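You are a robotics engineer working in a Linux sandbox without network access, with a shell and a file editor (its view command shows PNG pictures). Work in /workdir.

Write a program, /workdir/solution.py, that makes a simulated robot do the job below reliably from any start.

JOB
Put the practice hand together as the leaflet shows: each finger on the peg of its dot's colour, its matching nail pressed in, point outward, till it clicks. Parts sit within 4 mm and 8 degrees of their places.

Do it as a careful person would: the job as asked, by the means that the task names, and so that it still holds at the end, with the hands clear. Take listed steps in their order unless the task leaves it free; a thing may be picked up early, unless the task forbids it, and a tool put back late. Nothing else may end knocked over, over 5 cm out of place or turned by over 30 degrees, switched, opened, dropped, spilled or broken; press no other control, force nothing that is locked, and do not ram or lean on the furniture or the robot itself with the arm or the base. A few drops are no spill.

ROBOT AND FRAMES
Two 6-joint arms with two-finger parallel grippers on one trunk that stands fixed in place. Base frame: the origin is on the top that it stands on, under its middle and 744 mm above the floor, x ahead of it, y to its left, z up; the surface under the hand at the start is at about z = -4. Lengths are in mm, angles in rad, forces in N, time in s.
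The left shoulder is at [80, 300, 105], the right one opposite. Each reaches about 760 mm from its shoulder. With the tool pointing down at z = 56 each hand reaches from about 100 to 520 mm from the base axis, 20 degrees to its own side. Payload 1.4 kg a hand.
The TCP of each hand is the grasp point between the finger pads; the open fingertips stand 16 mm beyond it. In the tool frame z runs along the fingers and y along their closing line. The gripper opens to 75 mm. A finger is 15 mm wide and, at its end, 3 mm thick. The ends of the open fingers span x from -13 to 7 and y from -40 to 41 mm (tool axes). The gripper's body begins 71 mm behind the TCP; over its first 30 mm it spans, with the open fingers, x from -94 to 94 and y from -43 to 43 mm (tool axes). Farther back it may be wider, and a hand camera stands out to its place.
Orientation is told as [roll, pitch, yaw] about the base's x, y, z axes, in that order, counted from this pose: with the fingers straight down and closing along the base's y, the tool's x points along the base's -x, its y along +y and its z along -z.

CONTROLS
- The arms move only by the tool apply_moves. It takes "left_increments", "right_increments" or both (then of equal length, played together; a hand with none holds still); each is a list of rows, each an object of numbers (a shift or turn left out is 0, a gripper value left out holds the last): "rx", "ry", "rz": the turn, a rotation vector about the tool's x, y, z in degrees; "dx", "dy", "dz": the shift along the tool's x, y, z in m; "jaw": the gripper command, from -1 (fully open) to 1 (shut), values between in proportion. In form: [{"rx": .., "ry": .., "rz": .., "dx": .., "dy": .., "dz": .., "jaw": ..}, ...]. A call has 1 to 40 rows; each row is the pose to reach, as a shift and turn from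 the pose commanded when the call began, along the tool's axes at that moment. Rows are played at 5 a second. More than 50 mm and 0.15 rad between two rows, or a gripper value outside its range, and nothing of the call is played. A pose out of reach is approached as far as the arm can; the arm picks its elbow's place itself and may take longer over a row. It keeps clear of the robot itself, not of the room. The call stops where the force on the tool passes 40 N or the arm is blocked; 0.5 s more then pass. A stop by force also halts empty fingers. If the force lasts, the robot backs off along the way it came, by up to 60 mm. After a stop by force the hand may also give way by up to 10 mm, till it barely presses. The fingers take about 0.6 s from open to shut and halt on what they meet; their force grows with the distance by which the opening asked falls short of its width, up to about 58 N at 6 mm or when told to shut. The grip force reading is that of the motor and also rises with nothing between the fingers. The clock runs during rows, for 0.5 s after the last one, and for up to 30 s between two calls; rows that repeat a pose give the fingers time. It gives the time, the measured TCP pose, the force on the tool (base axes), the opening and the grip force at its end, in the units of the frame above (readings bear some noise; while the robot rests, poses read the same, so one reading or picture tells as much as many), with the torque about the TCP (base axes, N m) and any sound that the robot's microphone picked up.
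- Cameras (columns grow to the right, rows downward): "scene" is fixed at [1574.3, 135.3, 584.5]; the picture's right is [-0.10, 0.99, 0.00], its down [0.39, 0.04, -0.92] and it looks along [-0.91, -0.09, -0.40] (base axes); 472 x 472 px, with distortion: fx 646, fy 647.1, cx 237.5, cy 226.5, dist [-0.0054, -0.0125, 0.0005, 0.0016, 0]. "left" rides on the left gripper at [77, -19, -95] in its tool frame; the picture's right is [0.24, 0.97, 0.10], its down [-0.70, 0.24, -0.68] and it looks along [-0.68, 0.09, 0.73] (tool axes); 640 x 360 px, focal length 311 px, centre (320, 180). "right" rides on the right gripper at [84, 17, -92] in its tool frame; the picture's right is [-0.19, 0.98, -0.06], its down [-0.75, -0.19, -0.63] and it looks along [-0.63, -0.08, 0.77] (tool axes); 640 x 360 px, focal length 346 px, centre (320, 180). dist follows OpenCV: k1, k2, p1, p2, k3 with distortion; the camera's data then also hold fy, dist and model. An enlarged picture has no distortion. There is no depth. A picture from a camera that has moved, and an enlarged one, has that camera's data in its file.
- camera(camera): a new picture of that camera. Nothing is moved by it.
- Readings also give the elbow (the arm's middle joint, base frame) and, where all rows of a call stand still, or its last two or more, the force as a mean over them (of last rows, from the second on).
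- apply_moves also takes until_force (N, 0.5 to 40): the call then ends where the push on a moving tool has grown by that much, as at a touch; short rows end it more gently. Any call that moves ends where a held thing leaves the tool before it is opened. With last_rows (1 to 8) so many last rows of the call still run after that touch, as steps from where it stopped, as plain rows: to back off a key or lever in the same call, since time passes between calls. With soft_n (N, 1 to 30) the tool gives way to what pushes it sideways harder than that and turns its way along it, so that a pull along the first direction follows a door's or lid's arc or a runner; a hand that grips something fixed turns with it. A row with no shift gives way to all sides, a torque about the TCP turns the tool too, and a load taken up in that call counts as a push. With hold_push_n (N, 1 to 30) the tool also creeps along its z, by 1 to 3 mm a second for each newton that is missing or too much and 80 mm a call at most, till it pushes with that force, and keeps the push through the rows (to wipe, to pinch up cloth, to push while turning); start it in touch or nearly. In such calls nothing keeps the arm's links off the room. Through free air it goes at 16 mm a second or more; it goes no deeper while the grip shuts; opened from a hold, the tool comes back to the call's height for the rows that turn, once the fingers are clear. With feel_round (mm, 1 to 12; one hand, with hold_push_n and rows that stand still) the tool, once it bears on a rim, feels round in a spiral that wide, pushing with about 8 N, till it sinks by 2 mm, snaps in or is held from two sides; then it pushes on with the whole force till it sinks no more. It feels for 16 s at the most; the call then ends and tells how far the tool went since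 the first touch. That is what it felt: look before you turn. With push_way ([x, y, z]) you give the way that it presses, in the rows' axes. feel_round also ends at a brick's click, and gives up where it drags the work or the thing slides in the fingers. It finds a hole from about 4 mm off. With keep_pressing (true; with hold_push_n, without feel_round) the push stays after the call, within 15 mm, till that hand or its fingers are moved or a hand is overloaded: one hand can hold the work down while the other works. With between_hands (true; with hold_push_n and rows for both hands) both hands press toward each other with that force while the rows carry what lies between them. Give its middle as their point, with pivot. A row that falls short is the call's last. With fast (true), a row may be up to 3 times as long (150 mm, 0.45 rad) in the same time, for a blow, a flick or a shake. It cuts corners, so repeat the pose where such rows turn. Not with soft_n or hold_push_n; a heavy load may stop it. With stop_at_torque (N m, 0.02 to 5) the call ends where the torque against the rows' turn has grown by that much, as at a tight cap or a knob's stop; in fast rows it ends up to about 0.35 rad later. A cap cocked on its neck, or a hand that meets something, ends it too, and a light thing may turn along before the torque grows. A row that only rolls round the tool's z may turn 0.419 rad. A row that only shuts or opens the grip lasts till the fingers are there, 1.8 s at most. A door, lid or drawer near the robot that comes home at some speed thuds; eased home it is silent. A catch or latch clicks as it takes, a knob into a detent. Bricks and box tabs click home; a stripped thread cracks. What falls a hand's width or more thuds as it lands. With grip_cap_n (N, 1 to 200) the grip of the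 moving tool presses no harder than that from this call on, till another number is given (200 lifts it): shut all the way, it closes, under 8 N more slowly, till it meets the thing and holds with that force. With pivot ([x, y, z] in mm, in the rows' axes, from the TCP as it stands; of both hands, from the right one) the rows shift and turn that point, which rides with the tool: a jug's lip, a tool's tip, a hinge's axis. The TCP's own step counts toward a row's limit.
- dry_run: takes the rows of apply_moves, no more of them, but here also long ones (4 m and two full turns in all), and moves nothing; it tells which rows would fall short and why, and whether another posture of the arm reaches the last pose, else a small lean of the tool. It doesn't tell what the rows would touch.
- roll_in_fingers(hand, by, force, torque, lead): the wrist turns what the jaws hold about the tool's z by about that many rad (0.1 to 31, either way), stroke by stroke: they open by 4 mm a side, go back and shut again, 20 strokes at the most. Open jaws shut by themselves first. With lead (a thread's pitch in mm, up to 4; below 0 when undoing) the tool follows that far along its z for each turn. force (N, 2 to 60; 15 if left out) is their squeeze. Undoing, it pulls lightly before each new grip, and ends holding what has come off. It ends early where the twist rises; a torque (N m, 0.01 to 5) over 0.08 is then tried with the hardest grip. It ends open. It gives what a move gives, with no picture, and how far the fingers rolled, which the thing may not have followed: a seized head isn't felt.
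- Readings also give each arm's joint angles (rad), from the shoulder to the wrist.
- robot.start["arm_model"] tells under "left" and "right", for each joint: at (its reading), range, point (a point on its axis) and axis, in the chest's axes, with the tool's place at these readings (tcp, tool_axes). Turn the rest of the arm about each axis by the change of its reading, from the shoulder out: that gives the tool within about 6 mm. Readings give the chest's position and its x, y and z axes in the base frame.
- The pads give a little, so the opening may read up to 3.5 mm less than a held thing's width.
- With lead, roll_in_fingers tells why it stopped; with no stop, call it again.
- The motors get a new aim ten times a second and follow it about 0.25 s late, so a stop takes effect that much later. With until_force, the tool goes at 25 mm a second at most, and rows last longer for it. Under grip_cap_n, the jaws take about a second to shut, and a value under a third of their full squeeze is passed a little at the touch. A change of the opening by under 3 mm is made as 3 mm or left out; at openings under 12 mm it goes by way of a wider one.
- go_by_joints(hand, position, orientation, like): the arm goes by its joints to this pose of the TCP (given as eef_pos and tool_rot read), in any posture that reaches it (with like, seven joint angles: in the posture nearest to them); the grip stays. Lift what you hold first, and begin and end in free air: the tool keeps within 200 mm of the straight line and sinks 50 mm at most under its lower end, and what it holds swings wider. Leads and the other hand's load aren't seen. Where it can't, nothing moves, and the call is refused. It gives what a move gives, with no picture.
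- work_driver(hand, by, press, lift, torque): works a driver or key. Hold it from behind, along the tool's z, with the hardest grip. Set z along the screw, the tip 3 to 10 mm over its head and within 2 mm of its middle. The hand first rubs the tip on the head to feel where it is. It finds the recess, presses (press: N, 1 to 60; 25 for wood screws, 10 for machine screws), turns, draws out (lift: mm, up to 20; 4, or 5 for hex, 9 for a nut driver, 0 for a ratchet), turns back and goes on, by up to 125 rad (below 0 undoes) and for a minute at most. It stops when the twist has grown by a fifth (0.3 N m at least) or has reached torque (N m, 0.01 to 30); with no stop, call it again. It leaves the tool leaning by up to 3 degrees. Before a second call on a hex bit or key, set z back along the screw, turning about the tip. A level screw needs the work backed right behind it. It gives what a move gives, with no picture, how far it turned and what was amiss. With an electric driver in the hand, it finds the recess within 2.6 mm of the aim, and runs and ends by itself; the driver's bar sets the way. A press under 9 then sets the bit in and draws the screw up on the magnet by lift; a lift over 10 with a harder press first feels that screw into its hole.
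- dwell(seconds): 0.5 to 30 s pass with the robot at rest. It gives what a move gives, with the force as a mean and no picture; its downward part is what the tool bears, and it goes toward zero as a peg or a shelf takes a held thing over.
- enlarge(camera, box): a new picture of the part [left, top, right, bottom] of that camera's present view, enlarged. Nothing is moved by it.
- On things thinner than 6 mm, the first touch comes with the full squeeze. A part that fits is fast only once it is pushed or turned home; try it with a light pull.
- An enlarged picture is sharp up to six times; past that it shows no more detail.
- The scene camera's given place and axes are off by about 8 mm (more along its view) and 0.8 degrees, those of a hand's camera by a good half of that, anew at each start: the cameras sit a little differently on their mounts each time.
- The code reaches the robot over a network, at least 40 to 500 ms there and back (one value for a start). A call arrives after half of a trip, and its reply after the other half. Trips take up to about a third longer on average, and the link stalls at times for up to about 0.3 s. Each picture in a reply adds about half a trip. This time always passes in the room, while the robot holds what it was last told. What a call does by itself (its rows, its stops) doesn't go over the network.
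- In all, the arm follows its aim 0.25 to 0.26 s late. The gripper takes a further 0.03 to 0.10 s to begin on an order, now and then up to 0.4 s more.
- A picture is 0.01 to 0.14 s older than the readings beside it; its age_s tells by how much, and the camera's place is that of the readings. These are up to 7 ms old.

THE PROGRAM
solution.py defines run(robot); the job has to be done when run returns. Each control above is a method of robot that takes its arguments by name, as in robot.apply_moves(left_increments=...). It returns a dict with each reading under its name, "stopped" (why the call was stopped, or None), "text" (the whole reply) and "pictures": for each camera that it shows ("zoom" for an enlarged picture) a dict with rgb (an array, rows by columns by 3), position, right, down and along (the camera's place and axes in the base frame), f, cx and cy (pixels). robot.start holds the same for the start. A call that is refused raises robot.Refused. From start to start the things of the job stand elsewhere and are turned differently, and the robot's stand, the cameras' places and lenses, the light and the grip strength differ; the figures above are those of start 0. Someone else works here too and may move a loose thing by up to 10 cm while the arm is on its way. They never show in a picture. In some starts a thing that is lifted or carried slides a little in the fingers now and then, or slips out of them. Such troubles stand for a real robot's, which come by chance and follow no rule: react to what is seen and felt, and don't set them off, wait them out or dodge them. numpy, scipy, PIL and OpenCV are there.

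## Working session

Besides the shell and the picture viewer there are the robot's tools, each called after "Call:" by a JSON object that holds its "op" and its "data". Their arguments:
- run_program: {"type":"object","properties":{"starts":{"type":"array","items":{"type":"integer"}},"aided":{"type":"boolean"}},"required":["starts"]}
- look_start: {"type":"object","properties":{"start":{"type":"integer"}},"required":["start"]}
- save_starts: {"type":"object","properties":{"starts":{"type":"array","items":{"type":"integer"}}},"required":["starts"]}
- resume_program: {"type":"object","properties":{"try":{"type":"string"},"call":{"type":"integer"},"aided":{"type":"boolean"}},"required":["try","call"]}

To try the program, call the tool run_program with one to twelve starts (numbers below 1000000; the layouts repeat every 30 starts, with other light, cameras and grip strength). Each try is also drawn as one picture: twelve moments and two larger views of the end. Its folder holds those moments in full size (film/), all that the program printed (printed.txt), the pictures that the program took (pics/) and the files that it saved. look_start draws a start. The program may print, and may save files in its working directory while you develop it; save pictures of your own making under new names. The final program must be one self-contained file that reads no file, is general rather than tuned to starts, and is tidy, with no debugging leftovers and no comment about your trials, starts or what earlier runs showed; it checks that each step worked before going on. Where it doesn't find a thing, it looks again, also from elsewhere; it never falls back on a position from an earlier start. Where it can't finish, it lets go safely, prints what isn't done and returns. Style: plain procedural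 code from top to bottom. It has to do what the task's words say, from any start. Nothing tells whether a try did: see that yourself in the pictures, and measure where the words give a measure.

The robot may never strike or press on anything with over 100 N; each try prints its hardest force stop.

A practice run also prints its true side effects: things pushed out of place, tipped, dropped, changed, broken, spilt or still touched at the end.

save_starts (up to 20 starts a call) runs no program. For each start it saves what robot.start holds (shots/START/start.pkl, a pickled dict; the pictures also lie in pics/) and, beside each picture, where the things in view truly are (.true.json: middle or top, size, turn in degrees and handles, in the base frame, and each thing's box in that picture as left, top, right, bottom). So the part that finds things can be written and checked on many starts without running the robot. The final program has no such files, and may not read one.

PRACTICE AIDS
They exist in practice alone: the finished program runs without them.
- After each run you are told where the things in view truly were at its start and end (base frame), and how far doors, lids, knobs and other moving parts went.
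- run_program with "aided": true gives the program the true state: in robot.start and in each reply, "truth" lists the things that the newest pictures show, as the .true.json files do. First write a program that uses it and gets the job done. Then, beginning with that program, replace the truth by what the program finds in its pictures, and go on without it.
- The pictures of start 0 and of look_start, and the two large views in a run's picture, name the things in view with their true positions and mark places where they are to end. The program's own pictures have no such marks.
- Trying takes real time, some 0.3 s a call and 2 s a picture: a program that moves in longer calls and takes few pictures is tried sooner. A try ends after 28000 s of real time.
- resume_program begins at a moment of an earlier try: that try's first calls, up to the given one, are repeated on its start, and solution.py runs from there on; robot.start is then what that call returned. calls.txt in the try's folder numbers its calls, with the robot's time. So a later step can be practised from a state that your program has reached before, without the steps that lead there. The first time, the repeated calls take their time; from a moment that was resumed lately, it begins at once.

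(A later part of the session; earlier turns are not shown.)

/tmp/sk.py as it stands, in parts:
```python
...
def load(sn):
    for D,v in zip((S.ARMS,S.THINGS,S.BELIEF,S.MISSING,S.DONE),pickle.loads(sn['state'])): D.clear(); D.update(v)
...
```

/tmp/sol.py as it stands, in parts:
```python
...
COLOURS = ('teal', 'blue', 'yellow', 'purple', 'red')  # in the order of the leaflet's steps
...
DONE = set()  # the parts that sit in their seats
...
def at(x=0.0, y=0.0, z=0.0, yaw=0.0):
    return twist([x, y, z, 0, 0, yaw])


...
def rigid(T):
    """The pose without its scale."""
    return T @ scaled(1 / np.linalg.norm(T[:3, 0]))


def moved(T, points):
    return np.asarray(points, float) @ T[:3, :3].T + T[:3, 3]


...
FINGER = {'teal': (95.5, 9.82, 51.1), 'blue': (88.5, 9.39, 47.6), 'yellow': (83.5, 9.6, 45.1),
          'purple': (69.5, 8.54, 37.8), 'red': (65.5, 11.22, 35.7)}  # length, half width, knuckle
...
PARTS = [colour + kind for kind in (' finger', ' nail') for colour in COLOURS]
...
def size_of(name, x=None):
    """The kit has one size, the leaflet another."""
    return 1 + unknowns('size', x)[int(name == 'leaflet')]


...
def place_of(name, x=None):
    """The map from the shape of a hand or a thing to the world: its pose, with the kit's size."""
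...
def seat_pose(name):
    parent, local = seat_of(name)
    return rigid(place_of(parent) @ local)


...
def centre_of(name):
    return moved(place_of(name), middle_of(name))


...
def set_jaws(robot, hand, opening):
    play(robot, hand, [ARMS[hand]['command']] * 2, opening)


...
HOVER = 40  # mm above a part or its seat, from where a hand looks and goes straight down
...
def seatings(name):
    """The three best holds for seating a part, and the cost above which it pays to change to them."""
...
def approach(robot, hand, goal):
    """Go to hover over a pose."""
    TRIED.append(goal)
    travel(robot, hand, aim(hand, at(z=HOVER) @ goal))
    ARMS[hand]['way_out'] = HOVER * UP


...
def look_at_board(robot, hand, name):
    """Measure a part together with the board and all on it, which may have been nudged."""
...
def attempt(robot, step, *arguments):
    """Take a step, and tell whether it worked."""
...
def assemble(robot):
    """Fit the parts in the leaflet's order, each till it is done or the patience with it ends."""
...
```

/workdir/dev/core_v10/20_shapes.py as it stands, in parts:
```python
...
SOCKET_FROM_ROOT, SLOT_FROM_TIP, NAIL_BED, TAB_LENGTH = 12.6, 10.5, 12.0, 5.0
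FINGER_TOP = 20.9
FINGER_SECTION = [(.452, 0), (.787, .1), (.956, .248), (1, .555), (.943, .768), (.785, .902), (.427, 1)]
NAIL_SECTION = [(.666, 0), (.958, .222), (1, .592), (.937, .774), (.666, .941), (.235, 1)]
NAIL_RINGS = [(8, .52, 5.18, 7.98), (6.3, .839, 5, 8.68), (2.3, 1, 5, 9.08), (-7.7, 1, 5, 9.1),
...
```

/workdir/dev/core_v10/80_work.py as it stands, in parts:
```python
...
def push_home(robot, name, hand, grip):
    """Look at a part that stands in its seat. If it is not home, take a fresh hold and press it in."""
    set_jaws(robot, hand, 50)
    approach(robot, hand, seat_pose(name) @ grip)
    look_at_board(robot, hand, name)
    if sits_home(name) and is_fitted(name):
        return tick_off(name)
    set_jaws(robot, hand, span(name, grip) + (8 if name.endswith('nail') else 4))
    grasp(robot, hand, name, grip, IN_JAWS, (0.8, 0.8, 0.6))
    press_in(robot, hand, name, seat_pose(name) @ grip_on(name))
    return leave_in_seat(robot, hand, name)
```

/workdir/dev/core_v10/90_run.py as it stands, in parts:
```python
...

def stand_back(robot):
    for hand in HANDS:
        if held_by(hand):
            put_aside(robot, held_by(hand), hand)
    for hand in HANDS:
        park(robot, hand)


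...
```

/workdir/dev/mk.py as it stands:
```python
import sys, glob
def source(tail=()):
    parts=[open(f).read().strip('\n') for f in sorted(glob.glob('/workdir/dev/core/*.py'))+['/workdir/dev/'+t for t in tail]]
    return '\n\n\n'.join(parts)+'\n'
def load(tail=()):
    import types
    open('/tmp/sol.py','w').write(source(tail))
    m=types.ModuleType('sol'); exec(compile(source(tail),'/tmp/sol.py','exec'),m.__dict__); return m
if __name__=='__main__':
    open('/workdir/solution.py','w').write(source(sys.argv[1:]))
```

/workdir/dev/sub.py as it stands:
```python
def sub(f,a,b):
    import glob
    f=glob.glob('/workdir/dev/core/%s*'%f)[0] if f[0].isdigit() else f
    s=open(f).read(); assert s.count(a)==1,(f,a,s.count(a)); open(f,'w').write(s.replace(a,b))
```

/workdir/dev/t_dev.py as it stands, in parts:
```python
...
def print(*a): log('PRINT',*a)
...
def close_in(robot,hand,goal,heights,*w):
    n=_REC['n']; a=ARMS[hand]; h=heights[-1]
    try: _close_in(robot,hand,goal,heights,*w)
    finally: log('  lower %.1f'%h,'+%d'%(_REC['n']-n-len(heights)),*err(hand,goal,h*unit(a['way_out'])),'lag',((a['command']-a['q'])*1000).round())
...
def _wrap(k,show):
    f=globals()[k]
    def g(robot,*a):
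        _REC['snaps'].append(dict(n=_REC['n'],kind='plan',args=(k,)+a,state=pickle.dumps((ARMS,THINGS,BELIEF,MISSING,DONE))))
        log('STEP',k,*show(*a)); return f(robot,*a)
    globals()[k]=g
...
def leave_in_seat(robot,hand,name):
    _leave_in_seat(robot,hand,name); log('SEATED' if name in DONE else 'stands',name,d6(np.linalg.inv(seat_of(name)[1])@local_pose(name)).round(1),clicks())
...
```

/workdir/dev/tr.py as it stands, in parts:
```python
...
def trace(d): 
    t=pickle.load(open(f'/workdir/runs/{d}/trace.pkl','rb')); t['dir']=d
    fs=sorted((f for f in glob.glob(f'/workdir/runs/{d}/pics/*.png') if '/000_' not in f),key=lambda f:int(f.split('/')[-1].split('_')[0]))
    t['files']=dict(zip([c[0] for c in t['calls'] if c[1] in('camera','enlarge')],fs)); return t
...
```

```bash
cd /workdir && cat dev/core/60_plan.py
```

```text
# ---------------------------------------------------------------- choosing grips
# A grip is the tool's pose on a part; a hold is a hand with a grip.

HOVER = 40  # mm above a part or its seat, from where a hand looks and goes straight down
STAND_OFF = 80  # mm from a part in the other hand, from where a hand goes straight in
PITCHES = np.r_[np.arange(-5, 6) * 0.14, np.outer((-1, 1), (0.77, 0.83, 0.87, 0.91, 0.95)).ravel()]


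def span(name, grip):
    """How wide a part is between the jaws of a grip."""
    colour, sort = name.split()
    box = np.array((2 * FINGER[colour][1], 33, FINGER_TOP) if sort == 'finger' else (2 * NAIL[colour], 20, 14.6))
    x, y, z = size_of(name) * box * grip[:3, 1]
    return min((np.hypot(x, z) + abs(y)) / (1.001 - grip[1, 1] ** 2), 67)


def grip_cost(name, grip):
    """How badly a grip serves: it should be square to the part, from above, and near a finger's socket."""
    finger, tilt, skew = name.endswith('finger'), abs(grip[::2, 1]).min(), abs(grip[1, 1])
    askew = tilt + 1.2 * skew + 4 * finger * max(tilt - 0.2, 0)
    off = (moved(grip, (0, 0, 11))[1] + (15 if finger else 2.5)) / 10
    return 4 * np.arcsin(grip[1, 2]) ** 2 + 4 * askew + 3 * (abs(grip[0, 2]) > -grip[2, 2]) + min(off ** 2, 3)


def grips(name, up=UP):
    """Ways to hold a part whose axes have this way up, roughly the best first: their cost, and the grip."""
    colour, sort = name.split()
    size, face = size_of(name), turn(1, np.round(np.arctan2(up[0], up[2] + 0.2) / (np.pi / 2)) * np.pi / 2)
    if sort == 'finger':
        places = [(-14, 10.5), (-22, 10), (3, 10.5), (8, 10.5), (28 - FINGER[colour][0], 7)]
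        skews, sides, sole = np.arange(-2, 3) * 0.26, np.arange(-2, 3) * 0.18, 1.5
    else:
        places, skews, sides, sole = [(-2.5, 7.3), (-15.5, 6.8)], (-0.3, 0, 0.3), np.arange(-4, 5) * 0.18, 0.6
    tools, floor = np.eye(4)[None], (skin_of(name) @ up).min() * size + sole
    for choices in ([at(0, y * size, z * size) @ face for y, z in places], [turn(2, angle) for angle in skews],
                    [turn(1, angle) for angle in sides], [turn(0, angle) for angle in PITCHES],
                    [at(yaw=way * np.pi / 2) @ DOWN @ at(z=-JAW_TIP) for way in (-1, 1)]):
        tools = (tools[:, None] @ np.array(choices)).reshape(-1, 4, 4)
    for tool in sorted(tools, key=lambda tool: grip_cost(name, tool)):
        shut, wide = (moved(tool, jaw_cuts(opening)[:, 0]) for opening in (15, span(name, tool) + 8))
        bite = ((moved(tool, (0, 0, JAW_TIP)) - shut) @ face[:3, 2]).max(1).min()
        wanted = 7.5 if sort == 'finger' else 4 if abs(face[0, 2]) > 0.5 else max(0.8 + 3 * abs(tool[1, 2]), 1.2)
        sink, fall = -tool[:3, 2] @ face[:3, 2], max(-tool[:3, 2] @ up, 0.1)
        depth = min((wanted - bite) / sink, ((wide @ up).min() - floor) / fall, 6)
        least = -1.7 if sort == 'finger' else -0.6 if up[2] > 0.9 else -2
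        if fall > 0.4 and bite + depth * sink > least and moved(tool, (0, 0, JAW_TIP + depth))[1] < 8.5:
            yield grip_cost(name, tool), tool @ at(z=depth)


def tries(tool):
    """How often a hand has gone for this pose before. A similar one counts half."""
    return sum((abs(tool - other) < k * np.array([1, 1, 1, 60])).all() for other in TRIED for k in (0.05, 0.4)) / 2


def trouble(hand, tool, room, opening, spare):
    """How awkward it is to come straight down to a pose: 0 if not at all, inf if it cannot be done."""
    q = reach(hand, tool, 0.06)
    high = None if q is None else reach(hand, at(z=HOVER) @ tool, 0.04)
    if high is None:
        return np.inf
    balls = hand_balls(hand, opening)
    free = min(clearance(hand, q, room, balls), clearance(hand, high, room, balls) - 3)
    slack = abs(q[:, None] - ARMS[hand]['range']).min()
    tight = np.inf if free < -1 else max(spare - free, 0) + 3 * max(-free, 0)
    return tight + 4 * max(0.2 - slack, 0) + 0.7 * tries(tool)


def seating(name, hand, grip, room):
    """How awkward it is to seat a part with a hold."""
    cost = grip_cost(name, grip)
    return cost + trouble(hand, seat_pose(name) @ grip, room, span(name, grip) + 2, 0.5) if cost < 2.6 else np.inf


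def seatings(name):
    """The three best holds for seating a part, and the cost above which it pays to change to them."""
    rooms, best = {hand: surroundings(hand, riders(name)) for hand in HANDS}, [(np.inf,)] * 3
    for cost, grip in grips(name):
        if cost > min(best[-1][0], 2.6):
            break
        best += [(seating(name, hand, grip, rooms[hand]), hand, grip) for hand in HANDS]
        best = sorted(best, key=lambda option: option[0])[:3]
    if best[0][0] == np.inf:
        raise RuntimeError("no hand can reach the %s's seat" % name)
    return [option[1:] for option in best if option[0] < np.inf], best[0][0] + (1 if name.endswith('finger') else 2)


def catches(name):
    """The grips by which a hand takes a part from the other: from above, or a pinch of a nail's point."""
    square = [grip for cost, grip in itertools.takewhile(lambda option: option[0] < 3.4, grips(name))
              if abs(grip[0, 1]) > 0.999 and abs(grip[1, 2]) < 0.45 and (cost < 1 or name.endswith('finger'))]
    point = at(0, -12 * size_of(name), 6.8 * size_of(name)) @ turn(0, np.pi / 2)
    return square + [point @ DOWN @ at(z=-JAW_TIP, yaw=yaw) for yaw in (0, np.pi) if name.endswith('nail')]


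def side_by_side(name, hand, grip, catch):
    """Is there room on a part for one hand with a grip and the other with a catch?"""
    hands = ((hand, grip), (other_hand(hand), catch))
    return apart(*(placed(tool, np.vstack([hand_balls(owner, span(name, tool) + more) for more in (-4, 2, 8)]))
                   for owner, tool in hands)) > 2.5


def best_pick(name):
    """The hold by which to pick a part up, with a view to what has to follow, or None."""
    here, detour, offers = rigid(place_of(name)), seatings(name)[1], catches(name)
    without = riders(name) + ['holder'] * (THINGS[name]['parent'] == 'holder')
    rooms, best, least = {hand: surroundings(hand, without) for hand in HANDS}, None, np.inf
    for cost, grip in grips(name, here[2, :3]):
        if cost + min(cost, detour) > least or best and cost > best[0] + 1.5:
            break
        for hand in HANDS:
            total = cost + trouble(hand, here @ grip, rooms[hand], span(name, grip) + 8, 2.5)
            if total < least:
                total += min(seating(name, hand, grip, rooms[hand]), detour)
            if total < least and here[2, 2] < 0.9:
                total += 0 if any(side_by_side(name, hand, grip, catch) for catch in offers) else 3
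            if total < least:
                best, least = (cost, hand, grip), total
    return best and best[1:]


def shoves(name, room):
    """Free strokes that push a hemmed-in part into the open, the best first: their start, and their way."""
    skin, room, strokes = moved(place_of(name), skin_of(name)), dict(room, floor=-np.inf), []
    middle = np.r_[centre_of(name)[:2], skin[:, 2].min() + 2]
    for yaw, aside in CHANCE.uniform((-np.pi, -4), (np.pi, 4), (200, 2)):
        way, across = at(yaw=yaw)[:3, :2].T
        start = middle + aside * across + (((skin - middle) @ way).min() - 9) * way
        gaps = [gap(room, np.array([[*start + gone * way + 8 * UP, 0]])) for gone in range(-5, 56, 10)]
        if min(gaps) > 5.5:
            strokes.append((min(gaps) + min(gaps[-1], 20) / 4, start, 40 * way))
    return [stroke[1:] for stroke in sorted(strokes, key=lambda stroke: -stroke[0])[:12]]


def rake(name, hand):
    """The pose from which a hand's shut jaws slide a part, the way that they go, and how hard they bear down.

    A far finger is hooked over its back and drawn toward the arm; any other part is pushed.
    """
    x, y, _ = centre_of(name) - ARMS[hand]['foot']
    out = at(yaw=np.arctan2(y, x))
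    if name.endswith('finger') and np.hypot(x, y) > 470:
        room, spare, force, leans, rolls = surroundings(hand, PARTS), 8, 4, np.arange(0.4, 1.25, 0.05), (-3, 3)
        strokes = [(np.r_[centre_of(name)[:2], 20 * size_of(name)] + 12 * out[:3, 0], -60 * out[:3, 0])]
    else:
        room, spare, force, leans, rolls = surroundings(hand, [name]), 6, 0, (0, 0.3), range(-6, 6)
        strokes = shoves(name, room)
    for (start, way), yaw, lean, roll in itertools.product(strokes, (0, -0.3, 0.3), leans, rolls):
        tool = at(*start, yaw) @ out @ turn(1, -lean) @ DOWN @ at(z=-JAW_TIP, yaw=roll * np.pi / 6)
        if all(trouble(hand, at(*share * way) @ tool, room, 0, spare) < 5 for share in (-0.08, 1, 0.5)):
            return tool, way, force
    return miss(name, 'no hand can reach the %s')


def free_spot(name, lie, holds):
    """A pose for a part on the bare table between the things that suits all these holds, or None."""
    rooms = {hand: surroundings(hand) for hand in HANDS}
    taken = [arm['foot'][:2] for arm in ARMS.values()] + BELIEF['table']
    sides, things = ConvexHull(taken).equations, dict(rooms[holds[0][0]], floor=-np.inf)
    spots = CHANCE.uniform(np.min(taken, axis=0), np.max(taken, axis=0), (1500, 2))
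    spots = spots[(spots @ sides[:, :2].T + sides[:, 2]).max(1) < -40]
    cost = sum((np.linalg.norm(spots - ARMS[hand]['foot'][:2], axis=1) - 340) ** 2 / 100 for hand, _ in holds)
    cost += 0.1 * np.linalg.norm(spots - place_of(name)[:2, 3], axis=1)
    corners = np.c_[corners_of(name), np.zeros(len(corners_of(name)))]
    poses = (at(x, y, 0, CHANCE.uniform(-np.pi, np.pi)) @ lie for x, y in spots[np.argsort(cost)])
    for T in itertools.islice((T for T in poses if gap(things, placed(T, corners)) > 35), 150):
        if all(trouble(hand, T @ grip, rooms[hand], span(name, grip) + 8, 0.3) < 0.2 for hand, grip in holds):
            return T
    return None


def meeting_costs(giver, q, grip, catch, rooms):
    """A little for the height, and far more for joints near their ends and for too little room."""
    spot, taker = skeleton(ARMS[giver], q)[0] @ np.linalg.inv(grip), other_hand(giver)
    yield (spot[2, 3] / 500) ** 2 + max(abs(spot[1, 3]) - 200, 0) / 200
    postures = []
    for back, (hand, tool) in itertools.product((0, STAND_OFF), ((giver, grip), (taker, catch))):
        arm, tool = ARMS[hand], spot @ tool @ at(z=-back)
        q = posture(arm, tool, stretch=True)
        yield 10 * np.maximum(0.22 + (arm['range'] - q[:, None]) * [1, -1], 0).sum() + max(0.5 - q[2], 0)
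        yield np.linalg.norm((skeleton(arm, q)[0] - tool)[:3, 3]) / 20 if q[2] < 0.1 else 0
        postures.append((hand, q))
    bodies = [arm_balls(hand, q, ROUGH_HAND) for hand, q in postures]
    yield max(20 - apart(bodies[0][-8:], bodies[1]), 20 - apart(bodies[0], bodies[1][-8:]), 0) / 10
    for (hand, _), body in zip(postures, bodies):
        body = np.vstack([body, (*spot[:3, 3], 70)])
        yield max(40 - gap(rooms[hand], body), beyond_work(body) - 85, 0) / 15


def meeting(giver, grip, catch):
    """A pose for a part in the air in which one hand can give it to the other, or None."""
    rooms = {hand: surroundings(hand) for hand in HANDS}
    q, cost = best_posture(giver, meeting_costs, grip, catch, rooms)
    return skeleton(ARMS[giver], q)[0] @ np.linalg.inv(grip) if cost < 1 else None
```

```bash
cd /workdir && cat dev/core/55_move.py && cat dev/t_dev.py dev/t_rec.py dev/mkres.py dev/sub.py
```

```text
# ---------------------------------------------------------------- moving

STIFFNESS = np.array([80.0, 80, 80, 10, 10, 10])  # N m per rad of each joint
LAG = np.array([0, 0.004, 0.005, -0.0055, 0, 0])  # rad by which each joint mostly rests short
EMPTY = 1.0  # shut jaws that read less hold nothing


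def listen(reply):
    SOUNDS.extend(re.findall('snap|pop', str(reply.get('heard'))))
    return reply


def note(reply):
    for hand, arm in ARMS.items():
        arm.update(q=posture(arm, read_tool(reply, hand), stretch=True), opening=reply[hand + '_grip_width'])
    return listen(reply)


def take_command(robot, hand):
    """Rows count from the arm's command. Where the robot may have changed that, make it the present pose."""
    arm = ARMS[hand]
    tool, command = (skeleton(arm, arm[key])[0] @ DOWN for key in ('q', 'command'))
    if arm['halted'] or (how_far(command, tool) > (9, 0.022)).any():
        arm.update(command=arm['q'], halted=False)
        note(robot.go_by_joints(hand=hand, position=tool[:3, 3].tolist(),
                                orientation=Rotation.from_matrix(tool[:3, :3]).as_euler('xyz').tolist()))


def play(robot, hand, postures, opening=None):
    """Command one posture after the other, and the jaws' opening."""
    arm = ARMS[hand]
    for first in range(0, len(postures), 24):
        back, rows = np.linalg.inv(skeleton(arm, arm['command'])[0]), []
        for q in postures[first:first + 24]:
            shift, rotation = untwist(back @ skeleton(arm, q)[0]).reshape(2, 3)
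            numbers = np.r_[shift / 1000, np.degrees(rotation)].tolist()
            rows.append(dict(zip(('dx', 'dy', 'dz', 'rx', 'ry', 'rz'), numbers)))
            if opening is not None:
                rows[-1]['jaw'] = float(1 - 2 * opening / 75)
        reply = note(robot.apply_moves(**{hand + '_increments': rows}))
        arm['command'] = q
        if reply['stopped'] or opening is None and 'out of reach' in reply['text']:
            arm.update(command=arm['q'], halted=True)
            raise RuntimeError('the %s arm stopped: %s' % (hand, reply['stopped'] or 'out of reach'))


def go(robot, hand, goal):
    """Go to a posture by a free way."""
    postures = [ARMS[hand]['command']]
    for corner in route(hand, goal):
        postures += between(hand, postures[-1], corner) + [corner]
    play(robot, hand, postures[1:])


def park(robot, hand):
    if abs(ARMS[hand]['q'] - ARMS[hand]['rest']).max() > 0.1:
        go(robot, hand, ARMS[hand]['rest'])


def travel(robot, hand, goal):
    park(robot, other_hand(hand))
    go(robot, hand, goal)


def set_jaws(robot, hand, opening):
    play(robot, hand, [ARMS[hand]['command']] * 2, opening)


def read_arms(start):
    for hand, outward in zip(HANDS, (0.2, -0.2)):
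        rest = np.array([outward, -0.25, 0.95, 1.55, 0, 0])
        ARMS[hand] = describe_arm(start, hand)
        ARMS[hand].update(rest=rest, command=rest, lag=LAG, way_out=None, halted=False, sightings=0)
    note(start)


def raise_arms(robot):
    """Let each camera see its own jaws, and raise its arm in an upright plane."""
    for hand, arm in ARMS.items():
        measure(take_view(robot, hand), [hand])
        set_jaws(robot, hand, 18)
        high = np.r_[arm['q'][0], arm['rest'][1:]]
        play(robot, hand, between(hand, arm['command'], high) + between(hand, high, arm['rest']))
_close_in,_press,_run,_print,_choose=close_in,press,run,print,choose
def print(*a): log('PRINT',*a)
def err(hand,goal,h=0):
    T=place_of(hand); return (moved(T,(0,0,14))-moved(goal,(0,0,14))-h).round(1),d6(np.linalg.inv(goal)@T)[3:].round(1)
def close_in(robot,hand,goal,heights,*w):
    n=_REC['n']; a=ARMS[hand]; h=heights[-1]
    try: _close_in(robot,hand,goal,heights,*w)
    finally: log('  lower %.1f'%h,'+%d'%(_REC['n']-n-len(heights)),*err(hand,goal,h*unit(a['way_out'])),'lag',((a['command']-a['q'])*1000).round())
def press(robot,hand,goal,place,force):
    z=_press(robot,hand,goal,place,force); r=_REC['calls'][-1][3]; n=held_by(hand)
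    log('  press',force,'%.1f'%z[2],*err(hand,goal),'F',r.get(hand+'_wrist_force'),r[hand+'_grip_width'],r.get('heard') or '','rel',d6(np.linalg.inv(seat_pose(n))@rigid(place_of(n))).round(1) if n else ''); return z
def _g(g): return '%s p%d r%d k%d %s'%(moved(g,(0,0,JAW_TIP)).round(1),np.degrees(np.arcsin(np.clip(g[1,2],-1,1))),np.degrees(np.arctan2(g[0,2],-g[2,2])),np.degrees(g[1,1]),'rt'[int(g[1,0]<0)])
def choose(v,name,*a):
    if held_by(v['hand'])!=name: return _choose(v,name,*a)
    _snap('choose',v,name); r=_choose(v,name,*a); log('  choose',name,r,_g(grip_on(name))); return r
def _wrap(k,show):
    f=globals()[k]
    def g(robot,*a):
        _REC['snaps'].append(dict(n=_REC['n'],kind='plan',args=(k,)+a,state=pickle.dumps((ARMS,THINGS,BELIEF,MISSING,DONE))))
        log('STEP',k,*show(*a)); return f(robot,*a)
    globals()[k]=g
_wrap('pick',lambda n,h,g:(n,h,_g(g),THINGS[n]['parent']))
_wrap('insert',lambda n,h:(n,h,_g(grip_on(n))))
_wrap('push_home',lambda n,h,g:(n,h,seat_error(n)))
_wrap('set_down',lambda n,h,s:(n,h,_g(grip_on(n)),d6(s).round()))
_wrap('hand_over',lambda n,h,c,s:(n,h,_g(grip_on(n)),'->',_g(c),s[:3,3].round()))
_wrap('look_for',lambda n:(n,MISSING[n]))
_wrap('draw_near',lambda n:(n,))
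_wrap('inspect',lambda:())
_leave_in_seat=leave_in_seat
def leave_in_seat(robot,hand,name):
    _leave_in_seat(robot,hand,name); log('SEATED' if name in DONE else 'stands',name,d6(np.linalg.inv(seat_of(name)[1])@local_pose(name)).round(1),clicks())
def run(robot):
    t=time.time()
    try: _run(_Rec(robot))
    except Exception: log('CRASH',traceback.format_exc()); _print('CRASH')
    log('END %.0f s'%(time.time()-t)); _print(len(DONE),'done',_REC['n'],'calls %.0f s'%(time.time()-t)); _save()
import pickle, time, traceback
_REC=dict(n=0,truth={},calls=[],snaps=[],clock=0)
_LOG=open('log.txt','w')
np.set_printoptions(precision=2,suppress=True,linewidth=220)
import builtins
def log(*a): builtins.print('%4d %6.1f'%(_REC['n'],_REC['clock']),*a,file=_LOG,flush=True)
class _Rec:
    def __init__(s,r):
        s.r=r; s.start=r.start; s.Refused=r.Refused
        for t in r.start.get('truth',[]): _REC['truth'][t['name']]=dict(t,n=0)
    def __getattr__(s,k):
        def call(**kw):
            if _REC['n']>_REC.get('limit',1700): raise KeyError('dev limit')
            _REC['n']+=1; r=getattr(s.r,k)(**kw); _REC['clock']=r.get('clock',_REC['clock'])
            for t in r.get('truth') or []: _REC['truth'][t['name']]=dict(t,n=_REC['n'])
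            for c,p in r.get('pictures',{}).items(): p['file']='%03d_%s.png'%(_REC['n'],c)
            _REC['calls'].append((_REC['n'],k,kw,{a:b for a,b in r.items() if a!='pictures'}))
            extra=[l for l in r['text'].split('\n') if k in('apply_moves','dwell','go_by_joints') and l.strip() and not l.startswith(('left','right','clock','chest','head','stops so'))]
            if extra or r['stopped']: log('TEXT',extra,r['stopped'])
            return r
        return call
_develop,_sharpen,_measure,_find,_fit,_play=develop,sharpen,measure,find,fit,play
def develop(p): return dict(_develop(p),file=p.get('file'))
def _strip(ps): return [{k:v for k,v in p.items() if k!='rgb'} for p in ps]
def sharpen(v): v['tiles']=_strip(v['pictures']); return _sharpen(v)
def _snap(kind,v,args):
    _REC['snaps'].append(dict(n=_REC['n'],kind=kind,args=args,truth=dict(_REC['truth']),state=pickle.dumps((ARMS,THINGS,BELIEF,MISSING,DONE)),
        view=dict(hand=v['hand'],pictures=v.get('tiles') or _strip(v['pictures']),big='tiles' in v)))
def d6(T): return untwist(T)*[1,1,1,57.3,57.3,57.3]
def fit(*a,**k):
    r=_fit(*a,**k); _REC['sh']={**_REC.get('sh',{}),**r[2]}; return r
def _sh(): return ' '.join('%s:%d'%(n[:2]+n.split()[-1][0],100*s) for n,s in _REC['sh'].items())
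def measure(v,names,*a,**k):
    _snap('measure',v,(list(names),a,k)); _REC['sh']={}; n=list(names)[0]; C=camera_pose(v); P=local_pose(n) if n in THINGS else None
    r=_measure(v,names,*a,**k)
    if 'tiles' not in v or _REC['sh']: log('  measure',v['hand'][0],_sh(),'' if n in r else 'NOT '+n,'cam',d6(np.linalg.inv(C)@camera_pose(v))[:3].round(1),'' if P is None else d6(np.linalg.inv(P)@local_pose(n)).round(1))
    return r
def find(v,name,*a,**k):
    _snap('find',v,name); _REC['sh']={}; r=_find(v,name,*a,**k)
    if r or _REC['sh']: log('  find',v['hand'][0],name,r,_sh(),(THINGS[name]['parent'],d6(rigid(place_of(name))).round()) if r else '')
    return r
def play(robot,hand,postures,*a,**k):
    try: return _play(robot,hand,postures,*a,**k)
    finally:
        if _REC['calls']: _REC['calls'][-1][3].update(hand=hand,cmd=postures[-1],q=ARMS[hand]['q'],tool=place_of(hand))
def _save():
    pickle.dump({k:_REC[k] for k in('calls','snaps')},open('trace.pkl','wb'))
# mkres.py RUN n : solution.py that goes on from the plan snapshot at call n (use resume_program RUN n)
import sys,pickle,base64,mk
d,n=sys.argv[1],int(sys.argv[2]); t=pickle.load(open(f'/workdir/runs/{d}/trace.pkl','rb'))
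sn=[s for s in t['snaps'] if s['n']==n and s['kind']=='plan'][-1]
tail='''
def _run(robot):
    for D,v in zip((ARMS,THINGS,BELIEF,MISSING,DONE),pickle.loads(__import__('base64').b64decode(%r))): D.clear(); D.update(v)
    SOUNDS.extend(['snap']*sum(p.endswith('nail') for p in DONE))
    for _ in range(3):
        if not assemble(robot) or attempt(robot, inspect) and len(DONE) == len(PARTS): break
    persist(robot, stand_back)
'''%base64.b64encode(sn['state'])
open('/workdir/solution.py','w').write(mk.source(['t_rec.py','t_dev.py']+sys.argv[3:4])+tail+'SEED=%s\n'%(sys.argv[4:5] or [0])[0])
def sub(f,a,b):
    import glob
    f=glob.glob('/workdir/dev/core/%s*'%f)[0] if f[0].isdigit() else f
    s=open(f).read(); assert s.count(a)==1,(f,a,s.count(a)); open(f,'w').write(s.replace(a,b))
```

```bash
cd /workdir && grep -n "MISSING" dev/core/*.py | grep -v "^dev/core/[89]0" ; for f in miss look_around measure riders put seat_pose surroundings; do python3 - "$f" <<'E'
import sys,re
s=open('/workdir/solution.py').read(); m=re.search(r'^def %s\(.*?(?=^\S|\Z)'%sys.argv[1],s.replace('def %s('%sys.argv[1],'def %s('%sys.argv[1]),re.S|re.M)
i=s.index('def %s('%sys.argv[1]); print(s[i:s.index('\n\n\n',i)]);print()
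E
done; cat dev/L.sh dev/sum.sh
```

```text
dev/core/10_base.py:25:MISSING = {}  # the things that have to be looked for, and how often that was done in vain
dev/core/30_arm.py:128:    MISSING.update(dict.fromkeys(NAMES, 0))
dev/core/45_search.py:162:        known = [other for other in THINGS if not MISSING.keys() & carriers(other)]
dev/core/45_search.py:229:    room = dict(surroundings(view['hand'], [name, 'holder', *MISSING]), floor=-np.inf)
dev/core/45_search.py:282:    if name in MISSING:
dev/core/45_search.py:283:        fallen = name in PARTS and (name in THINGS or MISSING[name] > 3)
dev/core/70_look.py:75:        if (name not in MISSING and doubt_of(view, name) < 12 and measure(view, [name], least)
dev/core/70_look.py:76:                or (name in MISSING or name not in DONE) and find(view, name)):
dev/core/70_look.py:79:            if MISSING.pop(name, None) is not None:
dev/core/70_look.py:102:    MISSING.setdefault(name, 0)
dev/core/70_look.py:108:    count, clues = MISSING[name], [name] + ['holder'] * name.endswith('nail') + ['board']
dev/core/70_look.py:113:        MISSING.setdefault('holder', 0)
dev/core/70_look.py:114:    MISSING[name] += 1
dev/core/70_look.py:117:    names = sorted(NAMES, key=lambda other: other in PARTS and other in MISSING)
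def miss(name, why='the %s is not where it was'):
    MISSING.setdefault(name, 0)
    raise RuntimeError(why % name)

def look_around(robot, hand, target, distance, names):
    """Look at a place from a new side. Gives the names of the things that were seen."""
    if not held_by(hand) and ARMS[hand]['opening'] < 70 and not BELIEF['floor']:
        set_jaws(robot, hand, 75)
    travel(robot, hand, vantage(hand, np.array(target, float), distance))
    view, seen = overview(robot, hand), []
    BELIEF['unseen'] *= overlooked(view, camera_pose(view))
    for name in names:
        if carriers(name)[-1] in HANDS:
            continue
        least = 0.85 if name == 'holder' else None  # its long sides also fit where it is shifted along them
        if (name not in MISSING and doubt_of(view, name) < 12 and measure(view, [name], least)
                or (name in MISSING or name not in DONE) and find(view, name)):
            seen.append(name)
            ARMS[hand]['sightings'] += 1
            if MISSING.pop(name, None) is not None:
                front = corners_of(name)[:, 1] < (0 if name == 'leaflet' else np.inf)
                BELIEF['table'] += list(outline_of(name)[front, :2])
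    return seen

def measure(view, names, least=None):
    """Update the belief by those of the things that a view confirms, and give their names."""
    names = list(names)
    while names:
        x, cov, shares = fit(view, names, min(max(doubt_of(view, name) for name in names), 25))
        unseen = [name for name in shares if shares[name] < (least or enough(name))]
        if not unseen:
            BELIEF.update(x=x, cov=cov)
            return list(shares)
        names.remove(min(unseen, key=shares.get))
    return []

def riders(name):
    """The thing itself and all that it carries."""
    return [other for other in THINGS if name in carriers(other)]

def put(name, parent, local, spread):
    """Believe that a thing has this pose on the table (parent None), on a thing or in a hand."""
    THINGS[name] = dict(parent=parent, local=local)
    restart(BELIEF['slot'][name], 0)
    loosen(name, spread)

def seat_pose(name):
    parent, local = seat_of(name)
    return rigid(place_of(parent) @ local)

def surroundings(hand, without=(), parked=True):
    """What a hand has to keep clear of: the faces of convex pieces, and the other arm's balls."""
    fixed = [block((50, 50, 0), (42, 42, 75)), block((29, 29, 0), (29, 29, 1000))]
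    for arm in ARMS.values():
        foot = arm['foot'] * [1, 1, 0]
        fixed += [block((42, 105, 0), (42, 105, 30)) + foot, block((50, 50, 0), (50, 50, 150)) + foot]
    if 'leaflet' in THINGS:  # it stands with its back to a wall
        fixed.append(moved(place_of('leaflet') @ at(0, 285), block((1000, 200, 0), (1000, 200, 1000))))
    faces = [solid(corners, 'black')['faces'] for corners in fixed]
    for name in THINGS:
        if name not in without and carriers(name)[-1] not in HANDS:
            T = place_of(name)
            faces += [piece['faces'] @ np.linalg.inv(T) * np.linalg.norm(T[:3, 0]) for piece in SHAPES[name][1]]
    other = other_hand(hand)
    balls = arm_balls(other, ARMS[other]['rest' if parked else 'q'], ROUGH_HAND, 1)
    starts = np.cumsum([0] + [len(piece) for piece in faces[:-1]])
    return dict(faces=np.vstack(faces), starts=starts, balls=balls, floor=BELIEF['floor'])

L () 
{ 
    awk -v a=$2 -v b=$3 '$1>=a && $1<=b' runs/$1/log.txt | sed -E 's/ +/ /g; s/\[ /[/g; s/-0\. /0 /g; s/ 0\. / 0 /g' | cut -d' ' -f2,4- | cut -c1-${4:-150}
}
S () 
{ 
    awk -v a=$2 -v b=$3 '$1>=a && $1<=b' runs/$1/log.txt | grep -E "STEP|PRINT|choose|press|True|lower 0.0|NOT .* nail" | sed -E "s/ +/ /g; s/ (lag|F|cam) \[.*//; s/array//; s/^ ?([0-9]+) [0-9.]+/\1/" | cut -c1-130
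}
for d in "$@"; do echo "== $d $(grep STEP runs/$d/log.txt | awk '{k=substr($5,1,1) substr($6,1,1); s=($4=="pick")?toupper(substr($7,1,1)):($4=="hand_over")?"h":($4=="look_for")?"?":($4=="push_home")?"v":($4=="set_down")?"_":($4=="draw_near")?"d":($4=="insert")?"i":"I"; if(k!=p && $4!="look_for"){printf " %s:",k;p=k}; printf "%s",s}')"; grep -E "PRINT|TEXT|CRASH${X:+|NOT}" runs/$d/log.txt | grep -v -E "heard: snap'|is together" | sed -E "s/ +/ /g; s, cam .*,," | cut -c1-${W:-130} | head -${N:-12}; done
```

```bash
cd /workdir/dev && python3 - <<'E'
from sub import sub
sub('80','''    return leave_in_seat(robot, hand, name)
''','''    return leave_in_seat(robot, hand, name)


def crooked_fingers(limit):
    """The colours of the fingers whose play on the peg lets the nail lie over so many mm to one side."""
    return [colour for colour in COLOURS
            if abs(moved(np.linalg.inv(seat_pose(colour + ' finger')), centre_of(colour + ' nail'))[0]) > limit]


def straighten(robot, colour):
    """Close the jaws loosely round a finger's end, below its nail, so that it points the way of its peg."""
    finger, nail = colour + ' finger', colour + ' nail'
    hand, grip = seatings(nail)[0][0]
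    grip = at(z=-8) @ np.linalg.solve(rigid(place_of(finger)), seat_pose(nail)) @ grip
    width = 2 * TIP_SHARE * FINGER[colour][1] * size_of(finger)
    set_jaws(robot, hand, width + 14)
    approach(robot, hand, seat_pose(finger) @ grip)
    for heights, within in (((HOVER - 10, 24, 18), np.inf), ((9, 4, 0), (0.6, 0.6, 1.5))):
        look_at_board(robot, hand, finger)
        close_in(robot, hand, seat_pose(finger) @ grip, heights, within)
    set_jaws(robot, hand, width)
    leave_in_seat(robot, hand, finger)
''')
sub('20','''FINGER_TOP = 20.9
''','''FINGER_TOP = 20.9
TIP_SHARE = 0.83  # of a finger's width, what is left under its nail
''')
sub('90','''            if not assemble(robot) or attempt(robot, inspect) and len(DONE) == len(PARTS):
                break
''','''            if not assemble(robot) or finish(robot):
                break
''')
sub('90','''def stand_back(robot):
''','''def finish(robot):
    """Straighten the fingers, and tell whether the whole hand then shows as it should."""
    for colour in crooked_fingers(2):
        if not attempt(robot, straighten, colour):
            break
    return attempt(robot, inspect) and len(DONE) == len(PARTS) and not crooked_fingers(2.7)


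def stand_back(robot):
''')
sub('t_dev.py',"_wrap('inspect',lambda:())","""def _sk(): return np.round([moved(np.linalg.inv(seat_pose(c+' finger')),centre_of(c+' nail'))[0] for c in COLOURS],1)
_wrap('inspect',lambda:(_sk(),))
_wrap('straighten',lambda c:(c,'finger',_sk()))
_wrap('stand_back',lambda:(_sk() if len(DONE)==10 else '',))""")
sub('mkres.py','attempt(robot, inspect) and len(DONE) == len(PARTS)','finish(robot)')
sub('sum.sh','($4=="insert")?"i":"I"','($4=="insert")?"i":($4=="straighten")?"s":"I"')
E
grep -h "STEP inspect" ../runs/035_start184/log.txt ../runs/035_start187/log.txt ../runs/035_start189/log.txt; grep -n "^COLOURS" core/*.py
```

```text
 722  896.9 STEP inspect
 612  643.1 STEP inspect
 587  605.2 STEP inspect
core/10_base.py:18:COLOURS = ('teal', 'blue', 'yellow', 'purple', 'red')  # in the order of the leaflet's steps
```

```bash
cd /workdir/dev && python3 mkres.py 035_start184 722 && wc -l ../solution.py
```

```text
1994 ../solution.py
```

Call:
{"op": "resume_program", "data": {"try": "035_start184", "call": 722, "aided": true}}

```text
start 184: the program ran to its end; ended at 947 s after 34 calls; force stops 0; side effects: none; picture: runs/039_start184/film.png
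truly, at the start (base frame, mm): practice hand board middle [311.0, -25.0, 18.0], turned -88.0 degrees; practice thumb middle [120.0, 206.0, 1.0], turned 124.0 degrees; practice index finger middle [452.0, 256.0, 1.0], turned 160.0 degrees; practice middle finger middle [202.0, 315.0, 1.0], turned -95.0 degrees; practice ring finger middle [344.0, 143.0, 1.0], turned 37.0 degrees; practice little finger middle [479.0, 166.0, 1.0], turned 30.0 degrees; red false nail middle [341.0, -229.0, 9.0], turned -92.0 degrees; yellow false nail middle [413.0, -231.0, 9.0], turned -92.0 degrees; teal false nail middle [268.0, -226.0, 9.0], turned -92.0 degrees; blue false nail middle [375.0, -277.0, 9.0], turned -92.0 degrees; purple false nail middle [303.0, -275.0, 9.0], turned -92.0 degrees; nail holder middle [344.0, -252.0, 0.0], turned -92.0 degrees; leaflet middle [639.0, 7.0, 127.0], turned -90.0 degrees
truly, at the end (base frame, mm): practice hand board middle [311.0, -25.0, 18.0], turned -88.0 degrees; practice thumb middle [338.0, -84.0, 14.0], turned -37.0 degrees; practice index finger middle [278.0, -57.0, 14.0], turned -70.0 degrees; practice middle finger middle [264.0, -27.0, 14.0], turned -83.0 degrees; practice ring finger middle [270.0, 5.0, 14.0], turned -96.0 degrees; practice little finger middle [288.0, 34.0, 14.0], turned -112.0 degrees; red false nail middle [320.0, -107.0, 15.0], turned -37.0 degrees; yellow false nail middle [242.0, -70.0, 15.0], turned -69.0 degrees; teal false nail middle [220.0, -33.0, 15.0], turned -83.0 degrees; blue false nail middle [230.0, 9.0, 15.0], turned -96.0 degrees; purple false nail middle [260.0, 46.0, 15.0], turned -113.0 degrees; nail holder middle [343.0, -254.0, 0.0], turned -93.0 degrees
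10 done 34 calls 46 s
```

```bash
cd /workdir && . dev/L.sh; L 039_start184 0 100 200; python3 - <<'E'
import pickle
t=pickle.load(open('/workdir/runs/039_start184/trace.pkl','rb'))
for n,k,kw,r in t['calls']:
    if k=='apply_moves':
        h=r.get('hand'); rows=list(kw.values())[0]
        if h: print(n,h,len(rows),'asked',None if 'jaw' not in rows[-1] else round((1-rows[-1]['jaw'])*37.5,1),r[h+'_grip_width'],r[h+'_gripper_force'],r[h+'_wrist_force'])
E
```

```text
0 STEP straighten teal finger [-3.8 1.6 -1.2 1.2 0.3]
5 measure l tef:100 bob:99 puf:94 ref:87 blf:99 yef:97 ten:97 bln:85 yen:93 pun:75 ren:86 cam [-0.1 0.1 0 ] [0.1 -0.2 0.1 0.1 -0.4 0 ]
8 lower 18.0 +0 [0.1 0.9 -0.7] [-0.1 0 -0.4] lag [-1. 8. -2. 0 -1. -3.]
10 measure l tef:100 bob:97 puf:61 ref:73 blf:99 yef:98 ten:92 bln:70 yen:91 pun:70 ren:70 cam [-0.1 -0.1 0 ] [0 -0.1 0.1 0 -0.2 -0.1]
14 lower 0.0 +1 [0.3 -0.2 -0.5] [-0.2 -0.1 0.3] lag [5. 5. 6. -8. -4. -1.]
20 measure l tef:100 bob:97 puf:90 blf:100 yef:92 ten:94 bln:92 yen:96 pun:68 ren:85 cam [-0.1 0 0.2] [0.3 0 0.8 -0.4 -0.7 0.4]
20 SEATED teal finger [0.3 0 0.8 -0.4 -0.7 0.4] 5
20 STEP inspect [0.9 1.7 -1.5 0.3 0.2]
24 measure r rir:97 cam [0. 0 -0.] 
33 measure r bob:96 cam [0 0.2 0.2] [0. -0.4 0 0 0 0 ]
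33 measure r tef:100 cam [0 -0.1 0 ] [-0.2 0.6 0 0.1 0.6 0.2]
33 measure r blf:100 cam [0. 0 0.] [-0.1 -0.1 0.2 0.1 0.3 0 ]
33 measure r yef:94 cam [0 0 0.] [-0.1 0 0.2 0 0.2 -0.1]
33 measure r puf:100 cam [0. 0 0.] [0.2 -0.1 0 0.1 0.2 0.3]
33 measure r ref:99 cam [0 0 -0.] [0. 0.3 0.1 0 -0.6 -0.5]
33 measure r ten:100 cam [0 0 -0.] [0. 0.1 0 -0.1 0.3 0 ]
33 measure r bln:100 cam [0. 0 -0.] [0. 0.1 0 -0.1 0.4 -0.1]
33 measure r yen:96 cam [0. 0 -0.] [0. 0 0 0.1 0 0.1]
33 measure r pun:91 cam [0. 0 0.] [-0.2 0.1 0 -0.1 0.3 -0.4]
33 measure r ren:100 cam [0 0 0.] [0 -0.1 0 0 0 0 ]
33 STEP stand_back [1.2 2. -1.5 0.4 -0.4]
34 END 46 s
1 left 2 asked 30.4 30.4 0.0 [1.4, -0.4, 1.9]
2 right 14 asked None 49.9 0.1 [-1.1, -0.2, -5.7]
3 left 19 asked None 30.4 0.0 [-0.9, 3.9, -0.6]
6 left 2 asked None 30.4 0.1 [0.7, -0.4, 1.3]
7 left 1 asked None 30.4 0.1 [0.8, -0.1, 0.3]
8 left 1 asked None 30.4 0.1 [-2.1, 2.8, -0.1]
11 left 1 asked None 30.4 0.0 [0.7, -1.0, 1.6]
12 left 1 asked None 30.4 0.0 [0.3, -0.7, 1.2]
13 left 1 asked None 30.4 0.1 [-0.4, 0.2, 1.0]
14 left 1 asked None 30.4 0.0 [-1.0, 2.6, -0.6]
15 left 2 asked 16.4 16.4 0.1 [-0.2, -0.3, 0.8]
16 left 2 asked 20.9 21.4 0.0 [0.0, 0.0, 0.3]
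17 left 6 asked None 21.4 0.0 [2.1, -2.6, -1.2]
18 left 2 asked 50.0 50.3 0.0 [0.9, 0.2, -0.6]
21 right 2 asked 75.0 74.9 0.1 [0.4, -0.2, -0.7]
22 left 19 asked None 50.3 0.0 [2.3, -1.3, 4.7]
23 right 15 asked None 74.9 0.0 [1.9, 0.2, -0.3]
34 right 15 asked None 74.9 0.1 [0.3, 1.0, -0.1]
```

View /workdir/runs/039_start184/film.png

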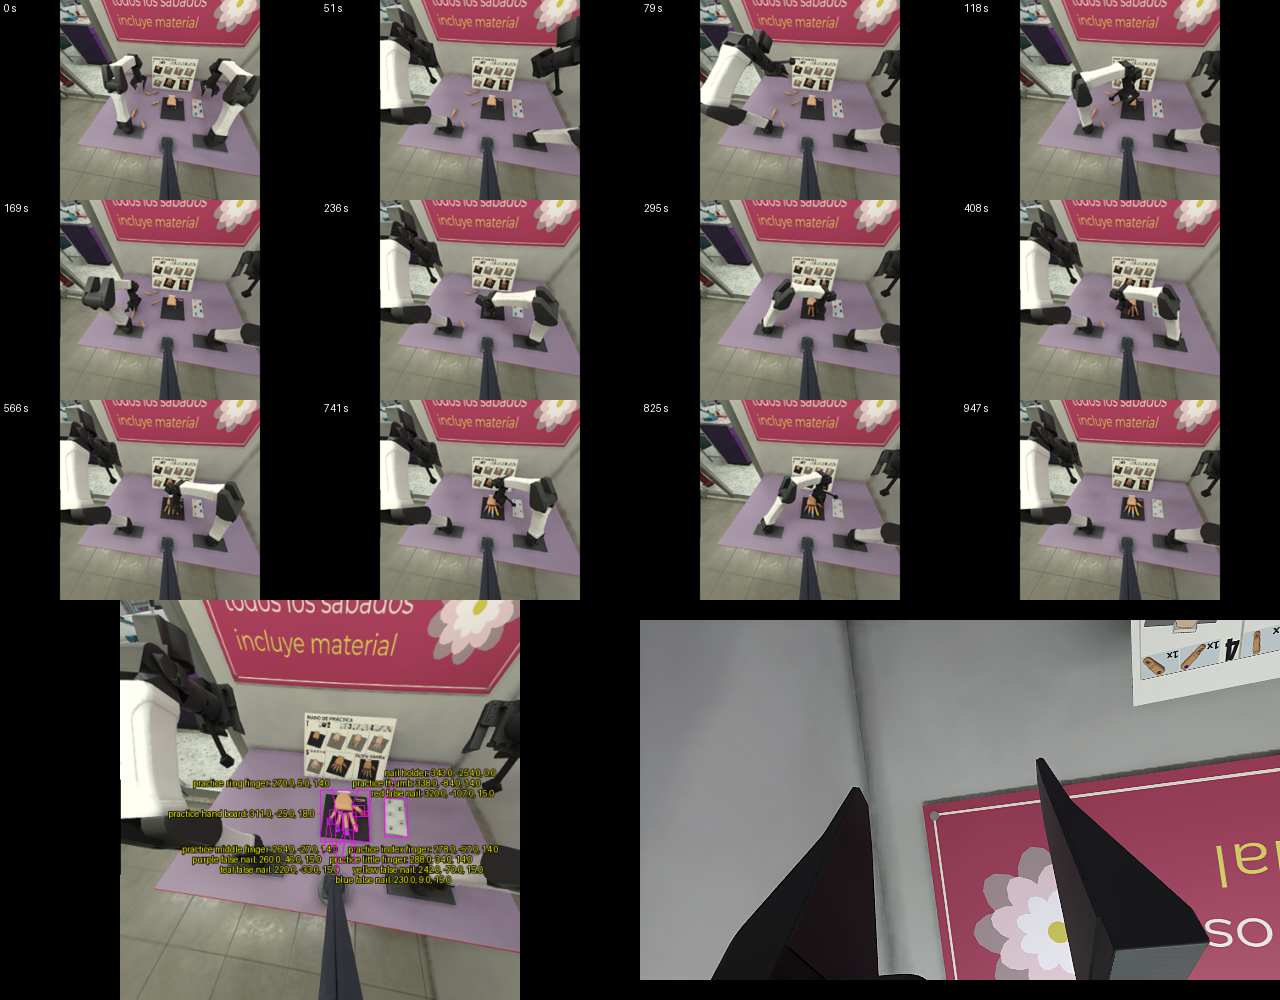

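```bash
cd /workdir && cp -r dev/core dev/core_v11 && python3 dev/mk.py t_rec.py t_dev.py && wc -l solution.py
```

```text
1986 solution.py
```

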